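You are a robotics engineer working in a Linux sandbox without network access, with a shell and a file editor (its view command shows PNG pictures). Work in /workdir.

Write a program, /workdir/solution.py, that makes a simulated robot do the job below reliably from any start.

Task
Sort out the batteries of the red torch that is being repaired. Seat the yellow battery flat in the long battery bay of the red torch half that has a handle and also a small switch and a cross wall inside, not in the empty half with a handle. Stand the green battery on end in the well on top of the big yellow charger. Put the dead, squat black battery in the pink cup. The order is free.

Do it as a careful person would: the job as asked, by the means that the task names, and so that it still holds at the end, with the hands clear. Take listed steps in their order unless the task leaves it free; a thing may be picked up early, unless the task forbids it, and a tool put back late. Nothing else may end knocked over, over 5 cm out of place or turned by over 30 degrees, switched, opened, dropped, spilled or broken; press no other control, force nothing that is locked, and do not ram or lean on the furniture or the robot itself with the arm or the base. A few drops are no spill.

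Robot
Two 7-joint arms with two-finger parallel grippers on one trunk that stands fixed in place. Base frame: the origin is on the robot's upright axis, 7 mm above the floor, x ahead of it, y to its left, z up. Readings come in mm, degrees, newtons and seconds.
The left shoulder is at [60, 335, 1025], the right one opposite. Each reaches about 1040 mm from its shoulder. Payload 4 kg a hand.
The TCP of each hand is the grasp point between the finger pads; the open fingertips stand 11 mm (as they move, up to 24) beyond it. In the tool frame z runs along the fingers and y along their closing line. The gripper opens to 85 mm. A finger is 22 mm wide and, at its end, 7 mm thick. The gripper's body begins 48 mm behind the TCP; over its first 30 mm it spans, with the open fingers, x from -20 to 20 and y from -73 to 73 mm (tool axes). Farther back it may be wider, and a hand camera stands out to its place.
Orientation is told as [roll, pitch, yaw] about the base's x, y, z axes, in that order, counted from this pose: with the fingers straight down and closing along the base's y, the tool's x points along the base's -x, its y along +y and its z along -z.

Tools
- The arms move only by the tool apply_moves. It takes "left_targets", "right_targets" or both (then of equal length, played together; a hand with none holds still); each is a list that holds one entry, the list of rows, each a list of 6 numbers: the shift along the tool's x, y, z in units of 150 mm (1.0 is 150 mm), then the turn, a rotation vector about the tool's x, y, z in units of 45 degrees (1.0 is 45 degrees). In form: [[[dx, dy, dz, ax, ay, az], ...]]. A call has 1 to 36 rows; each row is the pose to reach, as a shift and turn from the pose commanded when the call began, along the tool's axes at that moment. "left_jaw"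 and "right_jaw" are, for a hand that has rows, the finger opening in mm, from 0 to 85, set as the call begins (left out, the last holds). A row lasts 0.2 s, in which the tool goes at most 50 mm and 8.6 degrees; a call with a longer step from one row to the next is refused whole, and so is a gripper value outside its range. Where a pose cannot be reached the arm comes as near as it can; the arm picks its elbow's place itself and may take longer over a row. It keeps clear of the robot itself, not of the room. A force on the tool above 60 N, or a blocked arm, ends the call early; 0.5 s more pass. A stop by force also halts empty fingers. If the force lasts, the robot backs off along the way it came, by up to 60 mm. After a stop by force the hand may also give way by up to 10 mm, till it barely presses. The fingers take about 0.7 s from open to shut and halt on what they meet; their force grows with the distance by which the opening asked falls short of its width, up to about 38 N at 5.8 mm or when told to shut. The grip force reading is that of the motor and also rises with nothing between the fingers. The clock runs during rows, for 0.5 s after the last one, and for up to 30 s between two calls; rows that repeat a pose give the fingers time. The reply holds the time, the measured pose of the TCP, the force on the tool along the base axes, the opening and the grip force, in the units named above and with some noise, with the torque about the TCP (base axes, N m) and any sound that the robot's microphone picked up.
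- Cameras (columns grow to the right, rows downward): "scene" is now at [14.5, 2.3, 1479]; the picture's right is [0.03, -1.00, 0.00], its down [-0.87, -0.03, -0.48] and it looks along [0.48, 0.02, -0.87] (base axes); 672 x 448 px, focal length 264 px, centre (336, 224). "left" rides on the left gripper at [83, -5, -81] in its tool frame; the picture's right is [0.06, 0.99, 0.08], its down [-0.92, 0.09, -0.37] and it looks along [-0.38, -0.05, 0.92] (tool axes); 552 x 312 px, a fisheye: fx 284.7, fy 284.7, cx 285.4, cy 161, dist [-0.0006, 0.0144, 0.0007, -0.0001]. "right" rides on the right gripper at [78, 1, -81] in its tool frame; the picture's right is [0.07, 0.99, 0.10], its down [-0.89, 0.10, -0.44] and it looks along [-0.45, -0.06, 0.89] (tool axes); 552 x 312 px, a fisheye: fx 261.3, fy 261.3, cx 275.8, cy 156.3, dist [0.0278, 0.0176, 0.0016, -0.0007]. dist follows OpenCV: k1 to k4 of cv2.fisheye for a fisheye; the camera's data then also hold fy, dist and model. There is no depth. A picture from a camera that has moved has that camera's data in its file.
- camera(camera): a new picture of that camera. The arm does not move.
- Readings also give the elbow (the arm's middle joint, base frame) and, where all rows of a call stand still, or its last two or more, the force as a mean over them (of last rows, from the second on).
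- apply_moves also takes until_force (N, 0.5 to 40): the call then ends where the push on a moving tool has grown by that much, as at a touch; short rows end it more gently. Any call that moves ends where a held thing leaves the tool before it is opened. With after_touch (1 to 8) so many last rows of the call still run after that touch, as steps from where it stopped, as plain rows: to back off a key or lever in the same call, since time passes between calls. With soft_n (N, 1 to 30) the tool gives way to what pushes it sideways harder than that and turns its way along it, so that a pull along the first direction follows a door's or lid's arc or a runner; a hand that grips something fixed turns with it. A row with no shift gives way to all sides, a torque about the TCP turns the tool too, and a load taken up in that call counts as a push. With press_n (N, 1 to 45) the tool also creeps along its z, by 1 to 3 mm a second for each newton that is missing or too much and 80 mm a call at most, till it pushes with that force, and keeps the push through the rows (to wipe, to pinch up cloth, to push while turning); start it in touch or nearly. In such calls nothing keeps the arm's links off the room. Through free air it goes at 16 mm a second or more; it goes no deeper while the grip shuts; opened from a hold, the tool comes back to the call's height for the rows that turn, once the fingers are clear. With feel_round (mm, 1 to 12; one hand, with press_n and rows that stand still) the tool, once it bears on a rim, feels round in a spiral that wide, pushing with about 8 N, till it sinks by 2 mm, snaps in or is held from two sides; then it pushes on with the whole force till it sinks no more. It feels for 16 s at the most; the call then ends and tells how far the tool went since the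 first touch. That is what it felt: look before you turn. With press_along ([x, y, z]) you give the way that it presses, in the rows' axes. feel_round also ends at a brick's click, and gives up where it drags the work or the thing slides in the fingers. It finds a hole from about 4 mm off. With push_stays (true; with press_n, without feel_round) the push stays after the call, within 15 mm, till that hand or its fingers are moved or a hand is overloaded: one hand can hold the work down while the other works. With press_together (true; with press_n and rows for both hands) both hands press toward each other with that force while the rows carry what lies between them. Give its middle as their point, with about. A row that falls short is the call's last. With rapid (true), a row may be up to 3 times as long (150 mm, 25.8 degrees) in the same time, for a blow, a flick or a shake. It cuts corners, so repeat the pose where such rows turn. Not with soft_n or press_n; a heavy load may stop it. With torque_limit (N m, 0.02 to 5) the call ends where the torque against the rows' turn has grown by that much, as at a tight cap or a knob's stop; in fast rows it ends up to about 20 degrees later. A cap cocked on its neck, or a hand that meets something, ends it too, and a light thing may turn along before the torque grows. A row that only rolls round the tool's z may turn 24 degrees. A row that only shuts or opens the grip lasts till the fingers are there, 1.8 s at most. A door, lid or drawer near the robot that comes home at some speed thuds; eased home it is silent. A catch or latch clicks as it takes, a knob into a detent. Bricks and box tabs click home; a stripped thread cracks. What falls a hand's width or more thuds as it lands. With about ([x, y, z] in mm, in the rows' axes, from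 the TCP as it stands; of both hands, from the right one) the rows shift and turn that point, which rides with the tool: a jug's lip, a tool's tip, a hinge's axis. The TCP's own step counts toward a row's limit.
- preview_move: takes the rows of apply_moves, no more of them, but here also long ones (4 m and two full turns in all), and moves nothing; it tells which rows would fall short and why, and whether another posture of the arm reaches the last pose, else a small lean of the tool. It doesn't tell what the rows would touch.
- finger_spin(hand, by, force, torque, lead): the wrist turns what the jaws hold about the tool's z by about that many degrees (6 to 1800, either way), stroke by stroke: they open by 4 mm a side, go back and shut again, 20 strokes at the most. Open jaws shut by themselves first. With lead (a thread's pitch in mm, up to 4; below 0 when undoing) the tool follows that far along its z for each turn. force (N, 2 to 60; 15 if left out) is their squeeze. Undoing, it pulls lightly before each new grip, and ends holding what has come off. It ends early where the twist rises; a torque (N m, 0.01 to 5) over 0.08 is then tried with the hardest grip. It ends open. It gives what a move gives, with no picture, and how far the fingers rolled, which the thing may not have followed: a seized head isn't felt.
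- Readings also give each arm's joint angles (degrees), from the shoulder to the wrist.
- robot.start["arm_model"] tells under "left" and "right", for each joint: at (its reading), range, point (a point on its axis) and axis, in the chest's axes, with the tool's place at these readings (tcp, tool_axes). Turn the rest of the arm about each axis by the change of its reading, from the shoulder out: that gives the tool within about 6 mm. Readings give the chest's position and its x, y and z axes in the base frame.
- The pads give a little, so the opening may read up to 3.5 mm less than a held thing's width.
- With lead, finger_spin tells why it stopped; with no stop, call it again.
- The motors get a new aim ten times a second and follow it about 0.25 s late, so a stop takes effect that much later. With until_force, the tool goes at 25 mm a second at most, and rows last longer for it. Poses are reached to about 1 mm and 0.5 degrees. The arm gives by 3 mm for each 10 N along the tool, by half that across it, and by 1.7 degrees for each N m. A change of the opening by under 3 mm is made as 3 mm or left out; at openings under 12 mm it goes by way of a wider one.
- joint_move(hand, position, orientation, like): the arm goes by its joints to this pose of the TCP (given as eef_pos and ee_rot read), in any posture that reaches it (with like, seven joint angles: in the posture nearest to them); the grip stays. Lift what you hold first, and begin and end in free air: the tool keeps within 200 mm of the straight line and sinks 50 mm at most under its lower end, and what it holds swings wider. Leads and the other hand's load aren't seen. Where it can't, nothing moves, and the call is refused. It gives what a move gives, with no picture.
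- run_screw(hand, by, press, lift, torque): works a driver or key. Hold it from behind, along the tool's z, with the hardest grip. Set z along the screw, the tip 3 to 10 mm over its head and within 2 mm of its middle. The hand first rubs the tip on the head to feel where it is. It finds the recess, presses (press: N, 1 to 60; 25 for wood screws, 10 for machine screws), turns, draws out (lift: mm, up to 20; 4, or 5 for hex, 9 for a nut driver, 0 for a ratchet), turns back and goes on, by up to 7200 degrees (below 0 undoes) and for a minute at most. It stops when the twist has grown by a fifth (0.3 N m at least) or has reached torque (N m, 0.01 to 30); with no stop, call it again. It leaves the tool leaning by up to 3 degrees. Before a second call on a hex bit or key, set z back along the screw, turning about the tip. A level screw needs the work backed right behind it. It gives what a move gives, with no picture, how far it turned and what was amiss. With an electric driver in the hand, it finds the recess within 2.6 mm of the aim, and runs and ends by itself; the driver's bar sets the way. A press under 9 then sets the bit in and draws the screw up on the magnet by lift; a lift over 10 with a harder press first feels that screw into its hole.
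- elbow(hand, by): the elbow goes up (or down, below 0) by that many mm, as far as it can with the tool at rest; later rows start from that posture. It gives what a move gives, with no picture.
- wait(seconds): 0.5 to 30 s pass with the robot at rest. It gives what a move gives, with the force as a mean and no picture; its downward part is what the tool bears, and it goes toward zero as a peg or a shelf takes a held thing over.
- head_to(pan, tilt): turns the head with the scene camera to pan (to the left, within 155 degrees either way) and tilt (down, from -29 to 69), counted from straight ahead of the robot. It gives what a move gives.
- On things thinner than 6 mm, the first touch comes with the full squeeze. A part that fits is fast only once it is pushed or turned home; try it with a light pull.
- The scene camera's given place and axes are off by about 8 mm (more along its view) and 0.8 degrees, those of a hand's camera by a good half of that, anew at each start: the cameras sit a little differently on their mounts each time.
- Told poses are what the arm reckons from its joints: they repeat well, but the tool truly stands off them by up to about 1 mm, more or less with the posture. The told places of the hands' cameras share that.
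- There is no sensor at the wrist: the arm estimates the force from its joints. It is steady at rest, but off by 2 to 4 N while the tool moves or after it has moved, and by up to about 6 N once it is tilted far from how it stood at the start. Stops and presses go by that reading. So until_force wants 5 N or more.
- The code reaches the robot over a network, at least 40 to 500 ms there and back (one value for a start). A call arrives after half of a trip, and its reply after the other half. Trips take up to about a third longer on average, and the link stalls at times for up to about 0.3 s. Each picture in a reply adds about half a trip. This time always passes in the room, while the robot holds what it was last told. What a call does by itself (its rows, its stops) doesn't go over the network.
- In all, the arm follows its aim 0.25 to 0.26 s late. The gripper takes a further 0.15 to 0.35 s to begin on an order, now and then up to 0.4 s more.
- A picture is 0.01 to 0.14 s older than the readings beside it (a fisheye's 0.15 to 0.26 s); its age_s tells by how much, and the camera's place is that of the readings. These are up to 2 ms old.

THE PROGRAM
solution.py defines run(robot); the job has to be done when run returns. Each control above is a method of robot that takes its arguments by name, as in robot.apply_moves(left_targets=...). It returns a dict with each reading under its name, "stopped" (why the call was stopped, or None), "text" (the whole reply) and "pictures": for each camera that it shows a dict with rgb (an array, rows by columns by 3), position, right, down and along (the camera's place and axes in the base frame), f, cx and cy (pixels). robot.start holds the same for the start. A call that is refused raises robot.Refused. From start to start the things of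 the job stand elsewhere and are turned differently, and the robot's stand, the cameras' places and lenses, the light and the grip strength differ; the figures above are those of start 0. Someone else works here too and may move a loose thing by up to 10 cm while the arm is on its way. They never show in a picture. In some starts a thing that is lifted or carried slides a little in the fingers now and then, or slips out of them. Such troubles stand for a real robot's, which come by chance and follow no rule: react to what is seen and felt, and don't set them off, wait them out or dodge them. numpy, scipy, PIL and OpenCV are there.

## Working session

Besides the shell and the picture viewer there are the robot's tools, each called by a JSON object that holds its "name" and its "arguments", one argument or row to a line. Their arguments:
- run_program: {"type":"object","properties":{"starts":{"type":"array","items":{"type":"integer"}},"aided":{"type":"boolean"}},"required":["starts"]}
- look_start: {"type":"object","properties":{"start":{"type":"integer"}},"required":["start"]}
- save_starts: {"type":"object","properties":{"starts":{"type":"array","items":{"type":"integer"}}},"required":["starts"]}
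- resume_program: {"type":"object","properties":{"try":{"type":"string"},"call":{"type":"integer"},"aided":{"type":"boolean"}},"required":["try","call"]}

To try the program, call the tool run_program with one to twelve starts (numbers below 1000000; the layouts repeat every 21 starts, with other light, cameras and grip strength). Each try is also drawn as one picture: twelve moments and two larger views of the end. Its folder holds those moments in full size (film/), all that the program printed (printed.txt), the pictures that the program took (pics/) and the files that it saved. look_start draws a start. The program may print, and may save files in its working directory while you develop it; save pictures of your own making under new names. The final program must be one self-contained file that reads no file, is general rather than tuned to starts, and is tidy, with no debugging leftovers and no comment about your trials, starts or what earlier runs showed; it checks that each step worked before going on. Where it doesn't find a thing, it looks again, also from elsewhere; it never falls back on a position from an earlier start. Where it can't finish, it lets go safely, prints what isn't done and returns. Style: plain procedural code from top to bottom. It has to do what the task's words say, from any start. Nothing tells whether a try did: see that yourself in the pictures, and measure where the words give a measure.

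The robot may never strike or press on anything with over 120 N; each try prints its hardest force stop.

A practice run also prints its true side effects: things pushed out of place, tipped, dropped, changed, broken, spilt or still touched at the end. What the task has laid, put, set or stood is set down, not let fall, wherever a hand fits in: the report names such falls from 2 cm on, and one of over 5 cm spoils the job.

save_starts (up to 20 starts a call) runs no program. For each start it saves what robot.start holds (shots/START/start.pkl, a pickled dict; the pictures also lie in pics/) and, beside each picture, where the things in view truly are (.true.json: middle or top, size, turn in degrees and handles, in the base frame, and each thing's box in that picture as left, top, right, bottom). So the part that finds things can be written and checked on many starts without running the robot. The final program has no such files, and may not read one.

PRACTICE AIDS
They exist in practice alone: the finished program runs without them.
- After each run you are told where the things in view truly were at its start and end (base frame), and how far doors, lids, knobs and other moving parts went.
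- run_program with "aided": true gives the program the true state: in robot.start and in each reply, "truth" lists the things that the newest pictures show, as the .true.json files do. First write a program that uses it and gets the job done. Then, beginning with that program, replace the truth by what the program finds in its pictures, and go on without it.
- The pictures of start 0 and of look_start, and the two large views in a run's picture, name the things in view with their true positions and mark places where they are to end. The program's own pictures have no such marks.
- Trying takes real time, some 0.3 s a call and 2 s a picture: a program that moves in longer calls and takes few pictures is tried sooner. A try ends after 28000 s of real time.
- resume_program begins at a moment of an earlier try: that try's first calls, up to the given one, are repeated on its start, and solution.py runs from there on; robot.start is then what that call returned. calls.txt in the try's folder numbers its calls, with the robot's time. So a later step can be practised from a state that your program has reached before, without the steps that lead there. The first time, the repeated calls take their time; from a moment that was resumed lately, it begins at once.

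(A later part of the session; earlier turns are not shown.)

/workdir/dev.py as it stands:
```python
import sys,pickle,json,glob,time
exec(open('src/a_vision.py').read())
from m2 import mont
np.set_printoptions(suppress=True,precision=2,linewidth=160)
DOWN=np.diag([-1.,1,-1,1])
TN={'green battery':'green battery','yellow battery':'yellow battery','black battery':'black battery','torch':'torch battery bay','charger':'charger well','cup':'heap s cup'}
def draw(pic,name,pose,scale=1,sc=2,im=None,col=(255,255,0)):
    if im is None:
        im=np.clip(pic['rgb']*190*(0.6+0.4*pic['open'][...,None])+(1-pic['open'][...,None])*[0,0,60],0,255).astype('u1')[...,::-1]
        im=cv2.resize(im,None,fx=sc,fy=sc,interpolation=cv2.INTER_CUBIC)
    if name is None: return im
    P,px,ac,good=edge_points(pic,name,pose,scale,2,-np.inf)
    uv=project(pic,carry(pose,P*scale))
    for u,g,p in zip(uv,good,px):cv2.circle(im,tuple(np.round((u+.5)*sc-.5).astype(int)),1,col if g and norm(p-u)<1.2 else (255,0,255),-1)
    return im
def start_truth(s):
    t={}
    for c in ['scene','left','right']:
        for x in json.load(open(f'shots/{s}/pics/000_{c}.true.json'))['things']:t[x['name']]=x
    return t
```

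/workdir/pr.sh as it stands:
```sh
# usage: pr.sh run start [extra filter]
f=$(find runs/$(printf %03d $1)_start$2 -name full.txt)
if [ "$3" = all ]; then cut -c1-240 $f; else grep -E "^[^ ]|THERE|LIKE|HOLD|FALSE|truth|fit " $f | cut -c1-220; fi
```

{"name": "run_program", "arguments": {
  "starts": [1,4,5,6,7,8,9,10],
  "aided": true
}}

```text
start 1: the program ran to its end; ended at 534 s after 260 calls; force stops 0; side effects: none; picture: runs/014_start1/film.png
truly, at the start (base frame, mm): yellow battery middle [626.0, -111.0, 781.0], turned -5.0 degrees; torch battery bay top [559.0, 246.0, 771.0], turned -83.0 degrees; green battery middle [539.0, 411.0, 781.0], turned 2.0 degrees; charger well top [536.0, 717.0, 798.0], turned 42.0 degrees; tool stand middle [1171.0, 545.0, 792.0], turned 73.0 degrees; black battery middle [578.0, -176.0, 783.0], turned -94.0 degrees; heap s cup top [671.0, -360.0, 770.0], turned -82.0 degrees; torch case middle [583.0, 228.0, 779.0], turned -83.0 degrees; pink wire middle [530.0, 503.0, 767.0]; charger switch middle [541.0, 626.0, 846.0], slid to 0.0 (shut 0.0, open 12.0); black cable middle [442.0, 534.0, 746.0]; motor cable middle [551.0, 10.0, 768.0]; motor lead middle [549.0, 23.0, 768.0]; red wire middle [574.0, -63.0, 768.0]; motor lead middle [563.0, 7.0, 770.0]; motor shaft middle [638.0, -41.0, 803.0], turned to 0.0 degrees (shut 0.0, open 360.0)
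truly, at the end (base frame, mm): yellow battery middle [560.0, 247.0, 786.0], turned -83.0 degrees; torch battery bay top [560.0, 246.0, 771.0], turned -83.0 degrees; green battery middle [536.0, 717.0, 845.0], turned -158.0 degrees; charger well top [536.0, 717.0, 798.0], turned 42.0 degrees; tool stand middle [1171.0, 545.0, 792.0], turned 73.0 degrees; black battery middle [666.0, -359.0, 795.0], turned -178.0 degrees; charger switch middle [541.0, 626.0, 847.0], slid to -0.0 (shut 0.0, open 12.0); pink wire middle [530.0, 503.0, 767.0]; black cable middle [442.0, 534.0, 746.0]
truly, parts that move: charger switch slides from 0 (shut) to 12 (open) mm: 0 at the start, 0 to 0 on the way, -0 at the end; motor shaft turns from 0 (shut) to 360 (open) degrees: 0 at the start, 0 to 0 on the way, 0 at the end; carton flap turns from 0 (shut) to 150 (open) degrees: -0 at the start, -0 to -0 on the way, -0 at the end; meter power key slides from 0 (shut) to 2 (open) mm: -0 at the start, -0 to -0 on the way, -0 at the end; plus contact spring slides from 0 (shut) to 3 (open) mm: -0 at the start, -0 to 1 on the way, 1 at the end; tool drawer slides from 0 (shut) to 260 (open) mm: 0 at the start, 0 to 0 on the way, 0 at the end; iron mains switch turns from -12 (shut) to 12 (open) degrees: -12 at the start, -12 to -12 on the way, -12 at the end; minus contact spring slides from 0 (shut) to 3 (open) mm: -0 at the start, -0 to 1 on the way, 1 at the end
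Done: the green battery into the charger.
Done: the yellow battery into the torch.
Done: the black battery into the cup.

start 4: the program ran to its end; ended at 508 s after 254 calls; force stops 0; side effects: none; picture: runs/014_start4/film.png
truly, at the start (base frame, mm): yellow battery middle [648.0, -133.0, 777.0], turned -8.0 degrees; torch battery bay top [598.0, 226.0, 767.0], turned -86.0 degrees; green battery middle [573.0, 396.0, 777.0], turned 4.0 degrees; tool stand middle [1199.0, 526.0, 788.0], turned -79.0 degrees; black battery middle [597.0, -196.0, 779.0], turned -97.0 degrees; heap s cup top [664.0, -385.0, 766.0], turned -69.0 degrees; torch case middle [621.0, 208.0, 775.0], turned -86.0 degrees; motor cable middle [573.0, -3.0, 764.0]; motor lead middle [583.0, 5.0, 766.0]; motor lead middle [591.0, -12.0, 767.0]
truly, at the end (base frame, mm): yellow battery middle [597.0, 226.0, 782.0], turned -85.0 degrees; torch battery bay top [597.0, 225.0, 767.0], turned -85.0 degrees; green battery middle [621.0, 665.0, 841.0], turned -36.0 degrees; charger well top [623.0, 663.0, 793.0], turned -38.0 degrees; tool stand middle [1199.0, 526.0, 788.0], turned -79.0 degrees; black battery middle [663.0, -385.0, 791.0], turned -180.0 degrees; heap s cup top [663.0, -385.0, 766.0], turned -69.0 degrees; charger switch middle [535.0, 642.0, 842.0], slid to 0.0 (shut 0.0, open 12.0)
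truly, parts that move: charger switch slides from 0 (shut) to 12 (open) mm: 0 at the start, 0 to 0 on the way, 0 at the end; carton flap turns from 0 (shut) to 150 (open) degrees: -0 at the start, -0 to -0 on the way, -0 at the end; meter power key slides from 0 (shut) to 2 (open) mm: -0 at the start, -0 to -0 on the way, -0 at the end; tool drawer slides from 0 (shut) to 260 (open) mm: -0 at the start, -0 to -0 on the way, -0 at the end; motor shaft turns from 0 (shut) to 360 (open) degrees: 0 at the start, 0 to 0 on the way, 0 at the end; minus contact spring slides from 0 (shut) to 3 (open) mm: -0 at the start, -0 to -0 on the way, -0 at the end; plus contact spring slides from 0 (shut) to 3 (open) mm: -0 at the start, -0 to -0 on the way, -0 at the end; torch switch slides from 0 (shut) to 8 (open) mm: 0 at the start, 0 to 0 on the way, 0 at the end
Done: the green battery into the charger.
Done: the yellow battery into the torch.
Done: the black battery into the cup.

start 5: the program ran to its end; ended at 529 s after 254 calls; force stops 0; side effects: none; picture: runs/014_start5/film.png
truly, at the start (base frame, mm): yellow battery middle [634.0, -137.0, 775.0], turned -7.0 degrees; torch battery bay top [518.0, 243.0, 765.0], turned -78.0 degrees; green battery middle [565.0, 384.0, 775.0], turned 15.0 degrees; tool stand middle [1160.0, 216.0, 786.0], turned 108.0 degrees; black battery middle [584.0, -201.0, 777.0], turned -96.0 degrees; heap s cup top [642.0, -422.0, 764.0], turned -78.0 degrees; motor shaft middle [648.0, -67.0, 796.0], turned to 0.0 degrees (shut 0.0, open 360.0); fan motor middle [657.0, 1.0, 811.0], turned -98.0 degrees; motor cable middle [558.0, -9.0, 762.0]; red wire middle [583.0, -87.0, 761.0]; motor lead middle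 [574.0, -13.0, 764.0]; motor lead middle [538.0, 52.0, 759.0]; charging board middle [629.0, -72.0, 763.0], turned -23.0 degrees; torch case middle [543.0, 228.0, 773.0], turned -78.0 degrees; mains cable middle [536.0, -220.0, 742.0]; torch strap middle [576.0, -260.0, 761.0], its own corners [[630.0, -303.0, 761.0], [539.0, -202.0, 761.0], [524.0, -216.0, 757.0], [615.0, -317.0, 761.0]], 100% lying open
truly, at the end (base frame, mm): yellow battery middle [517.0, 245.0, 780.0], turned -78.0 degrees; torch battery bay top [517.0, 243.0, 765.0], turned -78.0 degrees; green battery middle [583.0, 670.0, 839.0], turned -177.0 degrees; tool stand middle [1160.0, 216.0, 786.0], turned 108.0 degrees; black battery middle [648.0, -422.0, 789.0], turned 173.0 degrees; heap s cup top [644.0, -422.0, 764.0], turned -78.0 degrees
truly, parts that move: motor shaft turns from 0 (shut) to 360 (open) degrees: 0 at the start, 0 to 0 on the way, 0 at the end; charger switch slides from 0 (shut) to 12 (open) mm: 0 at the start, 0 to 0 on the way, -0 at the end; meter power key slides from 0 (shut) to 2 (open) mm: -0 at the start, -0 to -0 on the way, -0 at the end; carton flap turns from 0 (shut) to 150 (open) degrees: -0 at the start, -0 to -0 on the way, -0 at the end; plus contact spring slides from 0 (shut) to 3 (open) mm: -0 at the start, -0 to 1.1 on the way, 1 at the end; tool drawer slides from 0 (shut) to 260 (open) mm: -0 at the start, -0 to -0 on the way, -0 at the end; minus contact spring slides from 0 (shut) to 3 (open) mm: -0 at the start, -0 to 1.1 on the way, 1 at the end; torch switch slides from 0 (shut) to 8 (open) mm: 0 at the start, 0 to 0 on the way, 0 at the end
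Done: the green battery into the charger.
Done: the yellow battery into the torch.
Done: the black battery into the cup.

start 6: the program ran to its end; ended at 588 s after 321 calls; force stops 0; side effects: none; picture: runs/014_start6/film.png
truly, at the start (base frame, mm): yellow battery middle [628.0, -245.0, 771.0], turned -15.0 degrees; torch battery bay top [621.0, 117.0, 761.0], turned -93.0 degrees; green battery middle [604.0, 248.0, 771.0], turned -18.0 degrees; charger well top [665.0, 570.0, 787.0], turned -66.0 degrees; tool stand middle [1318.0, 254.0, 782.0], turned -102.0 degrees; black battery middle [570.0, -302.0, 773.0], turned -104.0 degrees; heap s cup top [592.0, -527.0, 760.0], turned -107.0 degrees; torch case middle [641.0, 96.0, 769.0], turned -93.0 degrees; motor cable middle [583.0, -123.0, 767.0]; red wire middle [584.0, -190.0, 758.0]; motor shaft middle [651.0, -178.0, 793.0], turned to 0.0 degrees (shut 0.0, open 360.0); motor lead middle [582.0, -111.0, 759.0]; motor lead middle [559.0, -73.0, 755.0]; fan motor middle [670.0, -111.0, 807.0], turned -106.0 degrees; mains cable middle [519.0, -314.0, 738.0]; torch strap middle [554.0, -360.0, 757.0], its own corners [[601.0, -410.0, 757.0], [525.0, -297.0, 757.0], [508.0, -309.0, 754.0], [584.0, -421.0, 757.0]], 100% lying open
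truly, at the end (base frame, mm): yellow battery middle [621.0, 120.0, 776.0], turned -93.0 degrees; torch battery bay top [621.0, 119.0, 761.0], turned -93.0 degrees; green battery middle [663.0, 573.0, 835.0], turned -64.0 degrees; charger well top [665.0, 570.0, 787.0], turned -66.0 degrees; tool stand middle [1318.0, 254.0, 782.0], turned -102.0 degrees; black battery middle [595.0, -527.0, 785.0], turned 150.0 degrees; heap s cup top [592.0, -527.0, 760.0], turned -107.0 degrees; charger switch middle [577.0, 593.0, 836.0], slid to 0.0 (shut 0.0, open 12.0); plastic cup middle [592.0, -527.0, 801.0], turned -107.0 degrees
truly, parts that move: motor shaft turns from 0 (shut) to 360 (open) degrees: 0 at the start, 0 to 0 on the way, 0 at the end; charger switch slides from 0 (shut) to 12 (open) mm: 0 at the start, 0 to 0 on the way, 0 at the end; carton flap turns from 0 (shut) to 150 (open) degrees: -0 at the start, -0 to -0 on the way, -0 at the end; meter power key slides from 0 (shut) to 2 (open) mm: -0 at the start, -0 to -0 on the way, -0 at the end; plus contact spring slides from 0 (shut) to 3 (open) mm: -0 at the start, -0 to -0 on the way, -0 at the end; minus contact spring slides from 0 (shut) to 3 (open) mm: -0 at the start, -0 to -0 on the way, -0 at the end; tool drawer slides from 0 (shut) to 260 (open) mm: -0 at the start, -0 to -0 on the way, -0 at the end; iron mains switch turns from -12 (shut) to 12 (open) degrees: -12 at the start, -12 to -12 on the way, -12 at the end
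The yellow battery slipped out of the fingers.
The black battery slipped out of the fingers.
Done: the green battery into the charger.
Done: the yellow battery into the torch.
Done: the black battery into the cup.

start 7: the program ran to its end; ended at 1038 s after 603 calls; force stops 0; side effects: none; picture: runs/014_start7/film.png
truly, at the start (base frame, mm): yellow battery middle [654.0, -233.0, 772.0], turned -11.0 degrees; torch battery bay top [592.0, 157.0, 761.0], turned -97.0 degrees; green battery middle [614.0, 288.0, 772.0], turned 11.0 degrees; charger well top [641.0, 525.0, 788.0], turned -122.0 degrees; tool stand middle [1268.0, 94.0, 783.0], turned -173.0 degrees; black battery middle [599.0, -292.0, 774.0], turned -100.0 degrees; heap s cup top [658.0, -488.0, 761.0], turned -85.0 degrees; motor cable middle [604.0, -114.0, 767.0]; red wire middle [607.0, -179.0, 758.0]; motor lead middle [618.0, -117.0, 765.0]; torch switch middle [549.0, 70.0, 773.0], slid to 0.0 (shut 0.0, open 8.0); motor lead middle [573.0, -42.0, 756.0]; motor shaft middle [673.0, -164.0, 793.0], turned to 0.0 degrees (shut 0.0, open 360.0); fan motor middle [688.0, -97.0, 808.0], turned -102.0 degrees; torch case middle [610.0, 135.0, 770.0], turned -97.0 degrees; charging board middle [654.0, -168.0, 759.0], turned -27.0 degrees
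truly, at the end (base frame, mm): yellow battery middle [591.0, 161.0, 777.0], turned -97.0 degrees; torch battery bay top [590.0, 160.0, 761.0], turned -97.0 degrees; green battery middle [642.0, 526.0, 835.0], turned 17.0 degrees; charger well top [641.0, 525.0, 788.0], turned -122.0 degrees; tool stand middle [1268.0, 94.0, 783.0], turned -173.0 degrees; black battery middle [658.0, -486.0, 786.0], turned 179.0 degrees; heap s cup top [657.0, -487.0, 761.0], turned -85.0 degrees
truly, parts that move: torch switch slides from 0 (shut) to 8 (open) mm: 0 at the start, 0 to 0 on the way, 0 at the end; motor shaft turns from 0 (shut) to 360 (open) degrees: 0 at the start, 0 to 0 on the way, 0 at the end; charger switch slides from 0 (shut) to 12 (open) mm: 0 at the start, 0 to 0 on the way, 0 at the end; carton flap turns from 0 (shut) to 150 (open) degrees: -0 at the start, -0 to -0 on the way, -0 at the end; plus contact spring slides from 0 (shut) to 3 (open) mm: -0 at the start, -0 to -0 on the way, -0 at the end; meter power key slides from 0 (shut) to 2 (open) mm: -0 at the start, -0 to -0 on the way, -0 at the end; minus contact spring slides from 0 (shut) to 3 (open) mm: -0 at the start, -0 to -0 on the way, -0 at the end; tool drawer slides from 0 (shut) to 260 (open) mm: -0 at the start, -0 to -0 on the way, -0 at the end
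The charger is not to be found.
Done: the green battery into the charger.
Done: the yellow battery into the torch.
Done: the black battery into the cup.

start 8: the program ran to its end; ended at 684 s after 304 calls; force stops 0; side effects: none; picture: runs/014_start8/film.png
truly, at the start (base frame, mm): yellow battery middle [610.0, -264.0, 777.0], turned -17.0 degrees; torch battery bay top [621.0, 99.0, 766.0], turned -95.0 degrees; green battery middle [629.0, 256.0, 777.0], turned -5.0 degrees; charger well top [670.0, 514.0, 792.0], turned 129.0 degrees; tool stand middle [1304.0, 152.0, 788.0], turned 31.0 degrees; black battery middle [549.0, -317.0, 779.0], turned -106.0 degrees; heap s cup top [557.0, -544.0, 766.0], turned -107.0 degrees
truly, at the end (base frame, mm): yellow battery middle [621.0, 101.0, 782.0], turned -96.0 degrees; torch battery bay top [621.0, 100.0, 766.0], turned -96.0 degrees; green battery middle [671.0, 514.0, 840.0], turned -41.0 degrees; charger well top [670.0, 514.0, 792.0], turned 129.0 degrees; tool stand middle [1304.0, 152.0, 788.0], turned 31.0 degrees; black battery middle [556.0, -552.0, 791.0], turned -17.0 degrees; heap s cup top [557.0, -547.0, 766.0], turned -110.0 degrees; plastic cup middle [557.0, -547.0, 807.0], turned -110.0 degrees
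truly, parts that move: charger switch slides from 0 (shut) to 12 (open) mm: 0 at the start, 0 to 0 on the way, 0 at the end; carton flap turns from 0 (shut) to 150 (open) degrees: -0 at the start, -0 to -0 on the way, -0 at the end; meter power key slides from 0 (shut) to 2 (open) mm: -0 at the start, -0 to -0 on the way, -0 at the end; plus contact spring slides from 0 (shut) to 3 (open) mm: -0 at the start, -0 to -0 on the way, -0 at the end; minus contact spring slides from 0 (shut) to 3 (open) mm: -0 at the start, -0 to -0 on the way, -0 at the end; tool drawer slides from 0 (shut) to 260 (open) mm: -0 at the start, -0 to -0 on the way, -0 at the end; motor shaft turns from 0 (shut) to 360 (open) degrees: 0 at the start, 0 to 0 on the way, 0 at the end; torch switch slides from 0 (shut) to 8 (open) mm: 0 at the start, 0 to 0 on the way, 0 at the end
Done: the green battery into the charger.
Done: the yellow battery into the torch.
Done: the black battery into the cup.

start 9: the program ran to its end; ended at 751 s after 410 calls; force stops 0; side effects: none; picture: runs/014_start9/film.png
truly, at the start (base frame, mm): yellow battery middle [619.0, -141.0, 776.0], turned -7.0 degrees; torch battery bay top [567.0, 218.0, 766.0], turned -85.0 degrees; green battery middle [531.0, 338.0, 776.0], turned -7.0 degrees; tool stand middle [1249.0, 243.0, 787.0], turned 65.0 degrees; black battery middle [569.0, -204.0, 778.0], turned -96.0 degrees; heap s cup top [640.0, -424.0, 765.0], turned -71.0 degrees; torch case middle [590.0, 199.0, 774.0], turned -85.0 degrees; torch switch middle [542.0, 123.0, 777.0], slid to 0.0 (shut 0.0, open 8.0); pink wire middle [547.0, 476.0, 762.0]; fan motor middle [644.0, 1.0, 812.0], turned -98.0 degrees; motor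 lead middle [548.0, -4.0, 762.0]; cable offcut middle [700.0, 79.0, 764.0]; motor cable middle [549.0, -17.0, 763.0]; charger switch middle [571.0, 574.0, 841.0], slid to 0.0 (shut 0.0, open 12.0); motor lead middle [562.0, -22.0, 765.0]; wooden block middle [685.0, 42.0, 768.0], turned -86.0 degrees
truly, at the end (base frame, mm): yellow battery middle [566.0, 220.0, 781.0], turned -85.0 degrees; torch battery bay top [566.0, 219.0, 766.0], turned -85.0 degrees; green battery middle [654.0, 534.0, 840.0], turned 105.0 degrees; charger well top [652.0, 534.0, 792.0], turned -77.0 degrees; tool stand middle [1249.0, 243.0, 787.0], turned 65.0 degrees; black battery middle [644.0, -422.0, 790.0], turned 177.0 degrees; heap s cup top [642.0, -423.0, 765.0], turned -71.0 degrees; charger switch middle [571.0, 574.0, 841.0], slid to 0.0 (shut 0.0, open 12.0)
truly, parts that move: torch switch slides from 0 (shut) to 8 (open) mm: 0 at the start, 0 to 0 on the way, 0 at the end; charger switch slides from 0 (shut) to 12 (open) mm: 0 at the start, 0 to 0 on the way, 0 at the end; motor shaft turns from 0 (shut) to 360 (open) degrees: 0 at the start, 0 to 0 on the way, 0 at the end; plus contact spring slides from 0 (shut) to 3 (open) mm: -0 at the start, -0 to 1.1 on the way, 1 at the end; minus contact spring slides from 0 (shut) to 3 (open) mm: -0 at the start, -0 to 1.1 on the way, 1 at the end; meter power key slides from 0 (shut) to 2 (open) mm: -0 at the start, -0 to -0 on the way, -0 at the end; tool drawer slides from 0 (shut) to 260 (open) mm: -0 at the start, -0 to -0 on the way, -0 at the end; iron mains switch turns from -12 (shut) to 12 (open) degrees: -12 at the start, -12 to -12 on the way, -12 at the end
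The green battery slipped out of the fingers.
The green battery slipped out of the fingers.
REFUSED joint_move it found no way there; nothing moved
Done: the green battery into the charger.
Done: the yellow battery into the torch.
Done: the black battery into the cup.

start 10: the program ran to its end; ended at 503 s after 270 calls; force stops 0; side effects: none; picture: runs/014_start10/film.png
truly, at the start (base frame, mm): yellow battery middle [584.0, -169.0, 773.0], turned -7.0 degrees; torch battery bay top [530.0, 190.0, 763.0], turned -85.0 degrees; green battery middle [499.0, 327.0, 773.0], turned -31.0 degrees; charger well top [539.0, 603.0, 789.0], turned 72.0 degrees; tool stand middle [1162.0, 345.0, 784.0], turned -51.0 degrees; black battery middle [534.0, -232.0, 775.0], turned -96.0 degrees; heap s cup top [564.0, -433.0, 762.0], turned -82.0 degrees; motor shaft middle [599.0, -97.0, 797.0], turned to 0.0 degrees (shut 0.0, open 360.0); fan motor middle [608.0, -28.0, 809.0], turned -98.0 degrees; motor cable middle [524.0, -53.0, 769.0]; red wire middle [534.0, -119.0, 760.0]; motor lead middle [526.0, -50.0, 762.0]; charging board middle [580.0, -104.0, 761.0], turned -23.0 degrees; motor lead middle [489.0, 19.0, 757.0]; mains cable middle [485.0, -251.0, 740.0]; torch case middle [553.0, 172.0, 771.0], turned -85.0 degrees
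truly, at the end (base frame, mm): yellow battery middle [530.0, 191.0, 778.0], turned -85.0 degrees; torch battery bay top [530.0, 190.0, 763.0], turned -85.0 degrees; green battery middle [538.0, 600.0, 837.0], turned 75.0 degrees; charger well top [539.0, 603.0, 789.0], turned 72.0 degrees; tool stand middle [1162.0, 345.0, 784.0], turned -51.0 degrees; black battery middle [558.0, -466.0, 787.0], turned -176.0 degrees; heap s cup top [562.0, -470.0, 762.0], turned -81.0 degrees; charger switch middle [589.0, 527.0, 838.0], slid to 0.0 (shut 0.0, open 12.0); plastic cup middle [562.0, -470.0, 803.0], turned -81.0 degrees; battery charger middle [561.0, 590.0, 796.0], turned 74.0 degrees; charger cord middle [510.0, 644.0, 791.0]
truly, parts that move: motor shaft turns from 0 (shut) to 360 (open) degrees: 0 at the start, 0 to 0 on the way, 0 at the end; charger switch slides from 0 (shut) to 12 (open) mm: 0 at the start, 0 to 0 on the way, 0 at the end; carton flap turns from 0 (shut) to 150 (open) degrees: -0 at the start, -0 to -0 on the way, -0 at the end; meter power key slides from 0 (shut) to 2 (open) mm: -0 at the start, -0 to -0 on the way, -0 at the end; plus contact spring slides from 0 (shut) to 3 (open) mm: -0 at the start, -0 to 1 on the way, 1 at the end; minus contact spring slides from 0 (shut) to 3 (open) mm: -0 at the start, -0 to 1 on the way, 1 at the end; tool drawer slides from 0 (shut) to 260 (open) mm: -0 at the start, -0 to -0 on the way, -0 at the end; iron mains switch turns from -12 (shut) to 12 (open) degrees: -12 at the start, -12 to -12 on the way, -12 at the end
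Done: the green battery into the charger.
Done: the yellow battery into the torch.
Done: the black battery into the cup.
```

```bash
cd /workdir; bash pr.sh 14 7 | cut -c1-190 | head -70
```

```text
CAL 758.0 (757, 2223) 756.95 [[-2.16, 1.3, -11.54, 0.19, 0.12, 0.12], [0.09, 2.01, 1.74, 0.02, 0.01, 0.14]]
SEE charger [17, 18] [616.8 535.8 756.9] (0.634, <[641.4 526.  756.9] yaw-120.3 upz+ lean0.0>, 0.997)
INPLACE green battery False 
SEE green battery [19, 20] [628.1 269.7 771.9] (0.972, <[614.5 288.1 771.9] yaw10.6 upz+ lean0.0>, 1)
PLAN {cost:3.02, hand:left, grip:<[-34.2   0.   11.2] yaw0.0 upz- lean35.0>, width:44, goal:<[ 0.   0.  79.5] yaw0.0 upx- lean0.0>, name:green battery, target:charger, height:105}
     truth 21 green b [614 288 772] 11 0; charger [641 525 788] -122 
   THERE green battery p21 True 77/80 76/80 80/80 77/80 77/80 d[-0.1  0.   0.6] r0.1 <[614.4 288.1 772.5] yaw10.7 upz+ lean0.0>
     truth 22 green b [641 525 904] -90 90; charger [641 525 788] -122 
   HOLD green battery p22 None 52/53 53/54 51/52 42/54 30/53 10/72 14/42 d[0.5 0.1 0.1] r[ 0.   0.7 -0. ] <[641.3 525.8 903.8] yaw-120.3 upx- lean0.9>
   THERE charger p22 True 66/88 64/87 68/89 64/89 67/90 d[-0.2 -0.2 -0.2] r0.5 <[641.2 525.8 756.7] yaw-119.8 upz+ lean0.0>
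SEE charger [23, 24] [641.2 525.8 756.7] (0.56, <[641.7 525.9 756.7] yaw-120.1 upz+ lean0.0>, 0.997)
SEE charger [25, 26] [641.7 525.9 756.7] (0.55, <[641.7 526.1 756.7] yaw-120.2 upz+ lean0.0>, 0.997)
     truth 27 green b [642 526 835] 17 90
SEE charger [28, 29] [567.8 466.4 756.9] (0.617, <[641.2 525.5 756.7] yaw-120.5 upz+ lean0.0>, 0.996)
SEE charger [30, 31] [641.2 525.5 756.7] (0.516, <[641.8 526.  756.7] yaw-120.2 upz+ lean0.0>, 0.997)
     truth 32 green b [642 526 835] 17 90
     truth 33 green b [642 526 835] 17 90; charger [641 525 788] -122 
SEE charger [34, 35] [ 580.  -700.   756.9] (0.18, <[641.2 525.8 756.7] yaw-119.8 upz+ lean0.0>, 1)
SEE charger [36, 37] [ 580.  -500.   756.9] (0.18, <[641.2 525.8 756.7] yaw-119.8 upz+ lean0.0>, 1)
SEE charger [38, 39] [ 580.  -300.   756.9] (0.18, <[641.2 525.8 756.7] yaw-119.8 upz+ lean0.0>, 1)
SEE charger [40, 41] [ 580.  -100.   756.9] (0.18, <[641.2 525.8 756.7] yaw-119.8 upz+ lean0.0>, 1)
SEE charger [42, 43] [580.  100.  756.9] (0.674, <[642.4 527.6 756.7] yaw-118.9 upz+ lean0.0>, 1)
SEE charger [44, 45] [642.4 527.6 756.7] (0.592, <[641.9 526.  756.7] yaw-120.2 upz+ lean0.0>, 0.996)
SEE charger [46, 47] [580.  300.  756.9] (0.758, <[642.  525.2 756.7] yaw-120.3 upz+ lean0.0>, 0.994)
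SEE charger [48, 49] [642.  525.2 756.7] (0.497, <[641.9 526.2 756.7] yaw-120.2 upz+ lean0.0>, 0.997)
SEE charger [50, 51] [580.  700.  756.9] (0.504, <[641.3 525.6 756.7] yaw-120.1 upz+ lean0.0>, 0.993)
SEE charger [52, 53] [641.3 525.6 756.7] (0.516, <[641.9 526.3 756.7] yaw-120.2 upz+ lean0.0>, 0.998)
SEE charger [54, 55] [ 760.  -700.   756.9] (0.18, <[641.2 525.8 756.7] yaw-119.8 upz+ lean0.0>, 1)
SEE charger [56, 57] [ 760.  -500.   756.9] (0.18, <[641.2 525.8 756.7] yaw-119.8 upz+ lean0.0>, 1)
SEE charger [58, 59] [ 760.  -300.   756.9] (0.18, <[641.2 525.8 756.7] yaw-119.8 upz+ lean0.0>, 1)
SEE charger [60, 61] [ 760.  -100.   756.9] (0.18, <[641.2 525.8 756.7] yaw-119.8 upz+ lean0.0>, 1)
SEE charger [62, 63] [760.  100.  756.9] (0.749, <[640.7 525.  756.7] yaw-119.8 upz+ lean0.0>, 1)
SEE charger [64, 65] [640.7 525.  756.7] (0.537, <[641.8 526.2 756.7] yaw-120.2 upz+ lean0.0>, 0.997)
SEE charger [66, 67] [760.  300.  756.9] (0.6, <[641.4 525.1 756.7] yaw-119.6 upz+ lean0.0>, 0.999)
SEE charger [68, 69] [641.4 525.1 756.7] (0.574, <[641.8 526.2 756.7] yaw-120.2 upz+ lean0.0>, 0.997)
SEE charger [70, 71] [760.  500.  756.9] (0.473, <[641.1 526.6 756.7] yaw-119.8 upz+ lean0.0>, 0.994)
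SEE charger [72, 73] [641.1 526.6 756.7] (0.572, <[641.8 525.8 756.7] yaw-120.2 upz+ lean0.0>, 0.996)
SEE charger [74, 75] [760.  700.  756.9] (0.628, <[641.1 525.7 756.7] yaw-120.1 upz+ lean0.0>, 0.996)
SEE charger [76, 77] [641.1 525.7 756.7] (0.513, <[641.9 526.1 756.7] yaw-120.2 upz+ lean0.0>, 0.996)
The charger is not to be found.
SEE torch [78, 79] [598.6 135.4 756.9] (0.898, <[592.2 157.2 756.9] yaw-96.9 upz+ lean0.0>, 1.01)
INPLACE yellow battery False 
SEE yellow battery [80, 81] [ 647.9 -250.3  771.9] (0.972, <[ 654.  -233.7  771.9] yaw-11.4 upz+ lean0.0>, 0.996)
PLAN {cost:7.39, hand:left, grip:<[-11.1   0.   26.2] yaw0.0 upz- lean30.0>, width:44, goal:<[ 0.  0. 20.] yaw0.0 upz+ lean0.0>, name:yellow battery, target:torch, height:135}
     truth 82 yellow  [ 654 -233  772] -11 0; torch b [592 157 761] -97 
   THERE yellow battery p82 True 79/80 79/80 79/80 79/80 79/80 d[0.7 0.6 0.6] r-0.2 <[ 654.6 -233.   772.6] yaw-11.6 upz+ lean0.0>
     truth 83 yellow  [592 157 816] -97 0; torch b [592 157 761] -97 
   HOLD yellow battery p83 None 38/38 39/39 38/38 20/38 31/38 0/18 0/45 d[ 0.6 -0.  -0.8] r[-0. -0.  0.] <[592.  156.9 817.7] yaw-96.9 upz+ lean0.1>
   THERE torch p83 True 52/54 51/54 52/54 52/54 52/54 d[0.2 0.5 0.4] r-0.1 <[592.3 157.7 757.4] yaw-97.1 upz+ lean0.0>
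SEE torch [84, 85] [592.3 157.7 757.4] (0.84, <[590.2 159.7 757.4] yaw-97.2 upz+ lean0.0>, 1.01)
   fit is_in_place yellow battery pics[84, 85] (<[591.1 160.7 777.9] yaw-97.1 upz+ lean0.6>, 1, 160/160) d[0.9 0.9 0.6] r[0.5 0.4 0. ]
INPLACE yellow battery True 
SEE cup [86, 87] [ 662.  -506.   756.9] (0.948, <[ 658.1 -488.4  756.9] yaw-1.4 upz+ lean0.0>, 0.994)
INPLACE black battery False (0, 1, 0.544)
SEE black battery [88, 89] [ 600.  -310.   773.9] (0.811, <[ 597.3 -292.5  773.9] yaw-10.0 upz+ lean0.0>, 0.993)
PLAN None
PLAN {cost:6.24, hand:right, grip:<[ 8.2  0.  14.1] yaw0.0 upz- lean25.0>, width:47, goal:<[ 607.3 -262.5  779.9] yaw90.0 upx+ lean0.0>, name:black battery, target:None, height:50}
     truth 90 black b [ 599 -292  774] -100 0; heap s  [ 658 -488  761] -85 
   THERE black battery p90 True 49/80 50/80 44/80 45/80 49/80 d[-0.6  0.  -0.6] r-0.4 <[ 596.8 -292.5  773.3] yaw-10.3 upz+ lean0.0>
     truth 91 black b [ 607 -262  806] -180 90; heap s  [ 658 -488  761] -85 
   HOLD black battery p91 None 35/40 24/41 21/21 26/40 18/30 0/15 11/13 d[ 0.6  0.3 -1.5] r[ 0.  -0.9 -0. ] <[ 607.1 -261.8  806.1] yaw89.9 upx+ lean0.7>
  mv c362 t602.0 lower<put_on_bench r [ 607.6 -249.5  783.8] e[-0.6 -0.  20.8] 0.9 j[  34   75    3   53   47   95 -137] F[0.0, -0.2, -2.4] w46.9 FALSE stopped in row 5 (right hand): TOUCH 
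     truth 92 black b [ 597 -292  798] -101 1; heap s  [ 658 -488  761] -85 
   HOLD black battery p92 None 23/39 24/44 11/19 21/39 0/24 9/14 8/13 d[-0.1  0.2 -0.3] r[-0. -0.  0.] <[ 596.9 -292.7  798.6] yaw-10.5 upz+ lean0.2>
  mv c373 t621.3 lower<put_on_bench r [ 603.6 -293.2  783. ] e[ 0.1 -0.2  4.8] 0.4 j[  1  65   0  48  -4  89 -10] F[1.1, 0.4, 0.1] w46.9 FALSE stopped in row 10 (right hand): TOUCH 
SEE cup [93, 94] [ 658.1 -488.4  756.9] (0.969, <[ 658.3 -488.5  756.9] yaw-0.9 upz+ lean0.0>, 0.994)
INPLACE black battery False (0, 1, 0.524)
SEE black battery [95, 96] [ 596.9 -292.8  775.2] (0.879, <[ 595.7 -292.2  773.9] yaw-9.9 upz+ lean0.0>, 0.994)
PLAN None
PLAN {cost:6.07, hand:right, grip:<[ 8.2  0.  14.1] yaw0.0 upz- lean25.0>, width:47, goal:<[ 605.7 -262.2  779.9] yaw90.0 upx+ lean0.0>, name:black battery, target:None, height:50}
```

```bash
cd /workdir && bash pr.sh 14 10 | cut -c1-190 | sed -n '/INPLACE yellow battery True/,$p'; echo; bash pr.sh 14 9 | cut -c1-190 | sed -n '1,/INPLACE green battery True/p'
```

```text
INPLACE yellow battery True 
SEE cup [33, 34] [ 558.  -442.   757.8] (0.903, <[ 564.3 -432.8  757.8] yaw1.5 upz+ lean0.0>, 1)
INPLACE black battery False (0, 1, 0.537)
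SEE black battery [35, 36] [ 520.  -240.   774.8] (0.796, <[ 532.8 -232.   774.8] yaw-6.7 upz+ lean0.0>, 0.984)
PLAN None
PLAN {cost:5.93, hand:right, grip:<[ 8.2  0.  14.1] yaw0.0 upz- lean25.0>, width:47, goal:<[ 522.8 -202.   780.8] yaw90.0 upx+ lean0.0>, name:black battery, target:None, height:50}
     truth 37 black b [ 534 -232  775] -96 0; heap s  [ 564 -433  762] -82 
   THERE black battery p37 True 50/80 50/80 44/80 51/80 53/80 d[-0.4  0.6  0.5] r0.3 <[ 532.4 -231.5  775.3] yaw-6.4 upz+ lean0.0>
     truth 38 black b [ 522 -202  808] 180 90; heap s  [ 564 -433  762] -82 
   HOLD black battery p38 None 30/39 24/42 21/21 24/42 21/32 0/15 0/13 d[ 1.9 -0.  -1.5] r[ 0. -1.  0.] <[ 522.5 -201.1  807.9] yaw89.8 upx+ lean0.8>
  mv c187 t365.3 lower<put_on_bench r [ 522.8 -188.5  783.5] e[0.1 0.3 6.4] 0.3 j[  52   75   21   61   26   91 -137] F[0.0, -1.0, -0.3] w47.2 FALSE stopped in row 10 (right hand): TOUCH 
SEE cup [39, 40] [ 564.3 -432.8  757.8] (0.923, <[ 564.3 -432.9  757.8] yaw0.7 upz+ lean0.0>, 1)
INPLACE black battery False (0, 1, 0.524)
SEE black battery [41, 42] [ 523.1 -202.4  784.3] (0.886, <[ 524.8 -203.3  780.8] yaw-90.5 upx+ lean0.0>, 1.02)
PLAN {cost:0.14, hand:right, grip:<[34.4  0.  -0. ] yaw-90.0 upy+ lean0.0>, width:34, goal:<[ 0.  0. 27.] yaw-90.0 upx+ lean0.0>, name:black battery, target:cup, height:110}
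     truth 43 black b [ 524 -204  784] -180 90; heap s  [ 564 -433  762] -82 
   THERE black battery p43 True 59/80 39/80 57/80 53/80 54/80 d[-1.9 -0.3  0.8] r0.7 <[ 522.9 -203.6  781.6] yaw-89.8 upx+ lean0.0>
     truth 44 black b [ 565 -433  892] -179 90; heap s  [ 564 -433  762] -82 
   HOLD black battery p44 None 42/50 15/18 20/47 0/12 7/45 0/22 0/30 d[ 0.4 -0.2  1.7] r[-0.  -0.7  0. ] <[ 564.6 -433.   888.8] yaw-89.2 upx+ lean0.5>
   THERE cup p44 True 25/26 25/26 25/26 25/26 25/26 d[-0.2  0.   0.3] r0.0 <[ 564.1 -432.8  758.2] yaw0.7 upz+ lean0.0>
SEE cup [45, 46] [ 564.1 -432.8  758.2] (0.907, <[ 559.  -434.4  757.8] yaw-1.0 upz+ lean0.0>, 1)
INPLACE black battery True (0.934, 0.581, 0.228)
SEE charger [47, 48] [538.6 601.  757.8] (0.789, <[538.7 601.  757.8] yaw74.0 upz+ lean0.0>, 0.997)
   fit is_in_place green battery pics[47, 48] (<[539.  599.8 837.5] yaw74.8 upx- lean0.3>, 1, 37/46) d[ 0.4 -1.3  0.2] r[0.3 0.2 0.7]
INPLACE green battery True 
SEE torch [49, 50] [529.1 189.2 758.4] (0.777, <[529.  189.1 758.4] yaw-84.7 upz+ lean0.0>, 1.01)
   fit is_in_place yellow battery pics[49, 50] (<[529.5 190.3 779.3] yaw-84.8 upz+ lean1.4>, 1, 160/160) d[0.4 1.2 0.9] r[-0.  -1.4 -0.1]
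INPLACE yellow battery True 
SEE cup [51, 52] [ 559.  -434.4  757.8] (0.877, <[ 559.  -434.3  757.8] yaw0.2 upz+ lean0.0>, 1)
INPLACE black battery False (0.935, 0.66, 0.234)
SEE black battery [53, 54] [ 564.  -432.9  800.7] (0.613, <[ 556.2 -434.   780.8] yaw-86.9 upx+ lean0.0>, 1.01)
PLAN {cost:96.4, hand:right, grip:<[34.4  0.  -0. ] yaw-90.0 upy+ lean0.0>, width:34, goal:<[ 0.  0. 27.] yaw-90.0 upx+ lean0.0>, name:black battery, target:cup, height:110}
  mv c259 t487.5 set_jaw<travel r [ 556.8 -434.2  856.4] e[ 0.7  1.  -0.7] 0.4 j[-13  37  -1  89   0  52  14] F[0.3, -0.2, 2.6] w50.5 FALSE stopped in row 1 (right hand): the held thing left
     truth 55 black b [ 558 -466  787] -176 90; heap s  [ 561 -470  762] -81 
   THERE black battery p55 False 0/80 0/80 0/80 5/80 0/80 d[0. 0. 0.] r-0.0 <[ 556.2 -434.   780.8] yaw-86.9 upx+ lean0.0>
SEE cup [56, 57] [ 559.  -434.3  757.8] (0.864, <[ 562.1 -469.8  757.8] yaw1.2 upz+ lean0.0>, 1)
INPLACE black battery True (0.937, 0.585, 0.22)
Done: the green battery into the charger.
Done: the yellow battery into the torch.
Done: the black battery into the cup.
cpu 29

CAL 766.0 (762, 3110) 761.57 [[1.67, 3.29, 6.24, 0.23, -0.04, -0.14], [0.63, 0.48, 4.85, 0.0, 0.3, 0.3]]
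SEE charger [17, 18] [571.7 540.  761.6] (0.851, <[652.3 534.7 761.6] yaw-75.4 upz+ lean0.0>, 0.995)
SEE charger [19, 20] [652.3 534.7 761.6] (0.833, <[652.4 535.  761.6] yaw-75.3 upz+ lean0.0>, 0.997)
INPLACE green battery False 
SEE green battery [21, 22] [489.7 348.9 776.6] (0.98, <[531.5 338.1 776.6] yaw-7.3 upz+ lean0.0>, 1)
PLAN {cost:7.32, hand:left, grip:<[-32.7   0.   12.1] yaw0.0 upz- lean25.0>, width:44, goal:<[ 0.   0.  79.5] yaw0.0 upx- lean0.0>, name:green battery, target:charger, height:105}
     truth 23 green b [531 338 776] -7 0; charger [652 534 792] -77 
   THERE green battery p23 True 78/80 78/80 78/80 77/80 78/80 d[ 0.2 -0.4  0.5] r0.0 <[531.7 337.8 777. ] yaw-7.3 upz+ lean0.0>
  mv c95 t184.0 go<cross l [499.3 342.2 893.7] e[ 0.5 -0.3 -0.1] 0.2 j[ 17  18  28 127 -51  18  61] F[-1.6, 0.4, 0.7] w26.0 FALSE stopped in row 7 (left hand): the held thing left the tool 
The green battery slipped out of the fingers.
SEE charger [24, 25] [652.4 535.  761.6] (0.837, <[652.6 535.  761.6] yaw-75.3 upz+ lean0.0>, 0.996)
INPLACE green battery False 
SEE green battery [26, 27] [532.1 338.1 881.3] (0.969, <[525.5 332.8 776.6] yaw-29.3 upz+ lean0.0>, 0.999)
PLAN {cost:7.09, hand:left, grip:<[-34.2   0.   11.2] yaw0.0 upz- lean35.0>, width:44, goal:<[ 0.   0.  79.5] yaw0.0 upx- lean0.0>, name:green battery, target:charger, height:105}
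     truth 28 green b [525 333 776] -29 0; charger [652 534 792] -77 
   THERE green battery p28 True 79/80 78/80 79/80 79/80 78/80 d[-0.3 -0.2  0.6] r0.1 <[525.2 332.6 777.1] yaw-29.2 upz+ lean0.0>
     truth 29 green b [652 536 908] 8 90; charger [652 534 792] -77 
   HOLD green battery p29 None 49/52 46/52 49/52 37/55 35/53 17/64 14/40 d[0.4 0.1 0.6] r[ 0.   1.1 -0.1] <[651.9 535.4 908.3] yaw-75.4 upx- lean1.0>
   THERE charger p29 True 90/106 92/106 90/106 91/106 91/105 d[-0.3 -1.7 -0.2] r-0.4 <[652.3 533.3 761.4] yaw-75.8 upz+ lean0.0>
  mv c130 t250.8 lower<put_in_well l [655.5 521.6 872.6] e[-0.2  0.   3.8] 0.1 j[ 4 65  0 52 51 88 56] F[-2.9, 0.9, 2.2] w44.1 FALSE stopped in row 24 (left hand): TOUCH 
SEE charger [30, 31] [652.3 533.3 761.4] (0.757, <[652.4 535.  761.6] yaw-75.3 upz+ lean0.0>, 0.997)
   fit is_in_place green battery pics[30, 31] (<[652.1 534.9 841. ] yaw-75.3 upx- lean0.1>, 1, 27/64) d[-0.3 -0.1 -0.1] r[-0.  -0.1  0.1]
   fit is_in_place green battery pics[30, 31] (<[652.1 534.9 841. ] yaw104.7 upx- lean0.1>, 1, 27/64) d[-0.3 -0.1 -0.1] r[-0.  -0.1  0.1]
INPLACE green battery False 
SEE green battery [32, 33] [652.1 533.3 841.7] (0.692, <[653.9 527.2 841.7] yaw-75.0 upx- lean0.1>, 0.981)
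PLAN {cost:1.01, hand:left, grip:<[-44.1  -2.1  -0. ] yaw95.0 upy+ lean0.0>, width:30, goal:<[ 0.   0.  79.5] yaw0.0 upx- lean0.0>, name:green battery, target:charger, height:105}
     truth 34 green b [653 531 840] 105 95
   THERE green battery p34 False 27/73 27/72 27/75 23/73 29/73 d[0. 0. 0.] r-0.0 <[653.9 527.2 841.7] yaw-75.0 upx- lean0.1>
SEE charger [35, 36] [652.4 535.  761.6] (0.75, <[652.5 535.  761.6] yaw-75.3 upz+ lean0.0>, 0.996)
   fit is_in_place green battery pics[35, 36] (<[652.2 534.9 841.4] yaw-75.5 upx- lean0.1>, 1, 26/64) d[-0.3 -0.1  0.3] r[ 0.1 -0.  -0.1]
   fit is_in_place green battery pics[35, 36] (<[652.2 534.9 841.4] yaw104.5 upx- lean0.1>, 1, 26/64) d[-0.3 -0.1  0.3] r[ 0.1 -0.  -0.1]
INPLACE green battery False 
SEE green battery [37, 38] [653.9 527.2 841.7] (0.87, <[654.1 527.2 841.7] yaw-75.5 upx- lean0.1>, 0.981)
PLAN {cost:1.23, hand:left, grip:<[-44.1  -2.1  -0. ] yaw95.0 upy+ lean0.0>, width:30, goal:<[ 0.   0.  79.5] yaw0.0 upx- lean0.0>, name:green battery, target:charger, height:105}
     truth 39 green b [653 531 840] 105 95
   THERE green battery p39 True 26/73 21/71 25/75 23/73 25/73 d[0. 0. 0.] r-0.0 <[654.1 527.2 841.7] yaw-75.5 upx- lean0.1>
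  mv c172 t316.9 go<cross l [651.5 529.5 958.3] e[ 0.7 -2.6 -0.4] 0.5 j[-18  43   0  58   0  73   4] F[-0.1, 0.7, 0.6] w0.0 FALSE stopped in row 5 (left hand): the held thing left the tool 
The green battery slipped out of the fingers.
SEE charger [40, 41] [652.5 535.  761.6] (0.755, <[652.4 534.7 761.6] yaw-75.3 upz+ lean0.0>, 0.996)
INPLACE green battery False 
SEE green battery [42, 43] [654.2 527.2 913.7] (0.967, <[628.5 598.1 851.6] yaw-87.5 upz+ lean0.0>, 1)
SEE green battery [44, 45] [628.5 598.1 851.6] (0.936, <[628.5 598.  851.6] yaw-87.6 upz+ lean0.0>, 1)
PLAN {cost:9.78, hand:left, grip:<[-31.1   0.   12.7] yaw0.0 upz- lean15.0>, width:44, goal:<[ 0.   0.  79.5] yaw0.0 upx- lean0.0>, name:green battery, target:charger, height:105}
     truth 46 green b [628 598 851] -87 0; charger [652 534 792] -77 
   THERE green battery p46 True 78/80 79/80 79/80 78/80 79/80 d[-0.5 -0.3 -0.1] r0.0 <[628.1 597.7 851.5] yaw-87.6 upz+ lean0.0>
  mv c201 t366.2 cross<travel l [589.4 607.9 853.4] e[ 4.   1.6 16.6] 1.7 j[-22  74   8  13   1 115 115] F[2.6, 4.2, 21.8] w44.1 FALSE  
  mv c202 t367.6 cross<travel l [587.7 615.6 854.6] e[ 7.3 -7.8 16.2] 2.5 j[-17  76   8  10  13 116 115] F[4.0, -8.7, 21.3] w44.1 FALSE  
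     truth 47 green b [656 520 916] -75 60; charger [652 534 792] -77 
   HOLD green battery p47 None 14/52 12/52 16/48 12/54 23/39 0/44 0/14 d[ -0.6   0.8 -17.3] r[-0. 29.  0.] <[656.1 518.3 913.9] yaw-75.3 upx- lean29.0>
   THERE charger p47 True 50/53 50/52 52/53 48/54 51/51 d[ 0.1 -1.9 -0.3] r0.1 <[652.5 532.8 761.3] yaw-75.1 upz+ lean0.0>
  mv c211 t382.6 lower<put_in_well l [655.7 524.1 862.4] e[ 0.5 -0.4 40.2] 0.5 j[ 16  93  32  32  58 106  61] F[-0.8, 2.7, -3.8] w44.1 FALSE stopped in row 15 (left hand): TOUCH 
     truth 48 green b [653 535 909] 102 91
   HOLD green battery p48 None 39/40 26/42 0/13 13/49 0/0 13/53 0/0 d[0.4 0.  1.7] r[ 0.  -0.9 -0.1] <[652.2 534.8 908.9] yaw-75.3 upx- lean0.8>
   THERE charger p48 False 0/0 0/0 0/0 0/0 0/0 d[0. 0. 0.] r-0.0 <[652.5 532.8 761.3] yaw-75.1 upz+ lean0.0>
SEE charger [49, 50] [652.5 532.8 761.3] (0.874, <[652.6 534.9 761.3] yaw-75.5 upz+ lean0.0>, 0.997)
REFUSED joint_move it found no way there; nothing moved
     truth 51 green b [652 540 909] 104 97
   HOLD green battery p51 None 42/43 42/43 0/16 28/46 0/0 14/54 0/0 d[1.3 0.  4.5] r[ 0.  -7.4 -0. ] <[651.3 539.6 908.7] yaw-75.6 upx- lean7.6>
   THERE charger p51 True 0/0 0/0 0/0 0/0 0/0 d[0. 0. 0.] r0.0 <[652.6 534.9 761.3] yaw-75.5 upz+ lean0.0>
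  mv c234 t423.1 lower<put_in_well l [656.5 523.6 864.6] e[0.5 0.3 2.5] 0.9 j[ 16  92  29  33  53 103  59] F[-1.8, 3.1, 1.1] w44.1 FALSE stopped in row 24 (left hand): TOUCH 
SEE charger [52, 53] [652.6 534.9 761.3] (0.754, <[652.5 534.9 761.6] yaw-75.3 upz+ lean0.0>, 0.996)
   fit is_in_place green battery pics[52, 53] (<[654.2 534.3 840.5] yaw-75.1 upx- lean0.3>, 1, 64/64) d[ 1.7 -0.6 -0.6] r[0.1 0.3 0.2]
INPLACE green battery True 
```

```bash
cd /workdir && python3 lg.py 14:7 2 23 24 25 26 && cp v/a.png v/b.png && python3 lg.py 14:9 2 30 31 34 48
```

```text
(no output)
```

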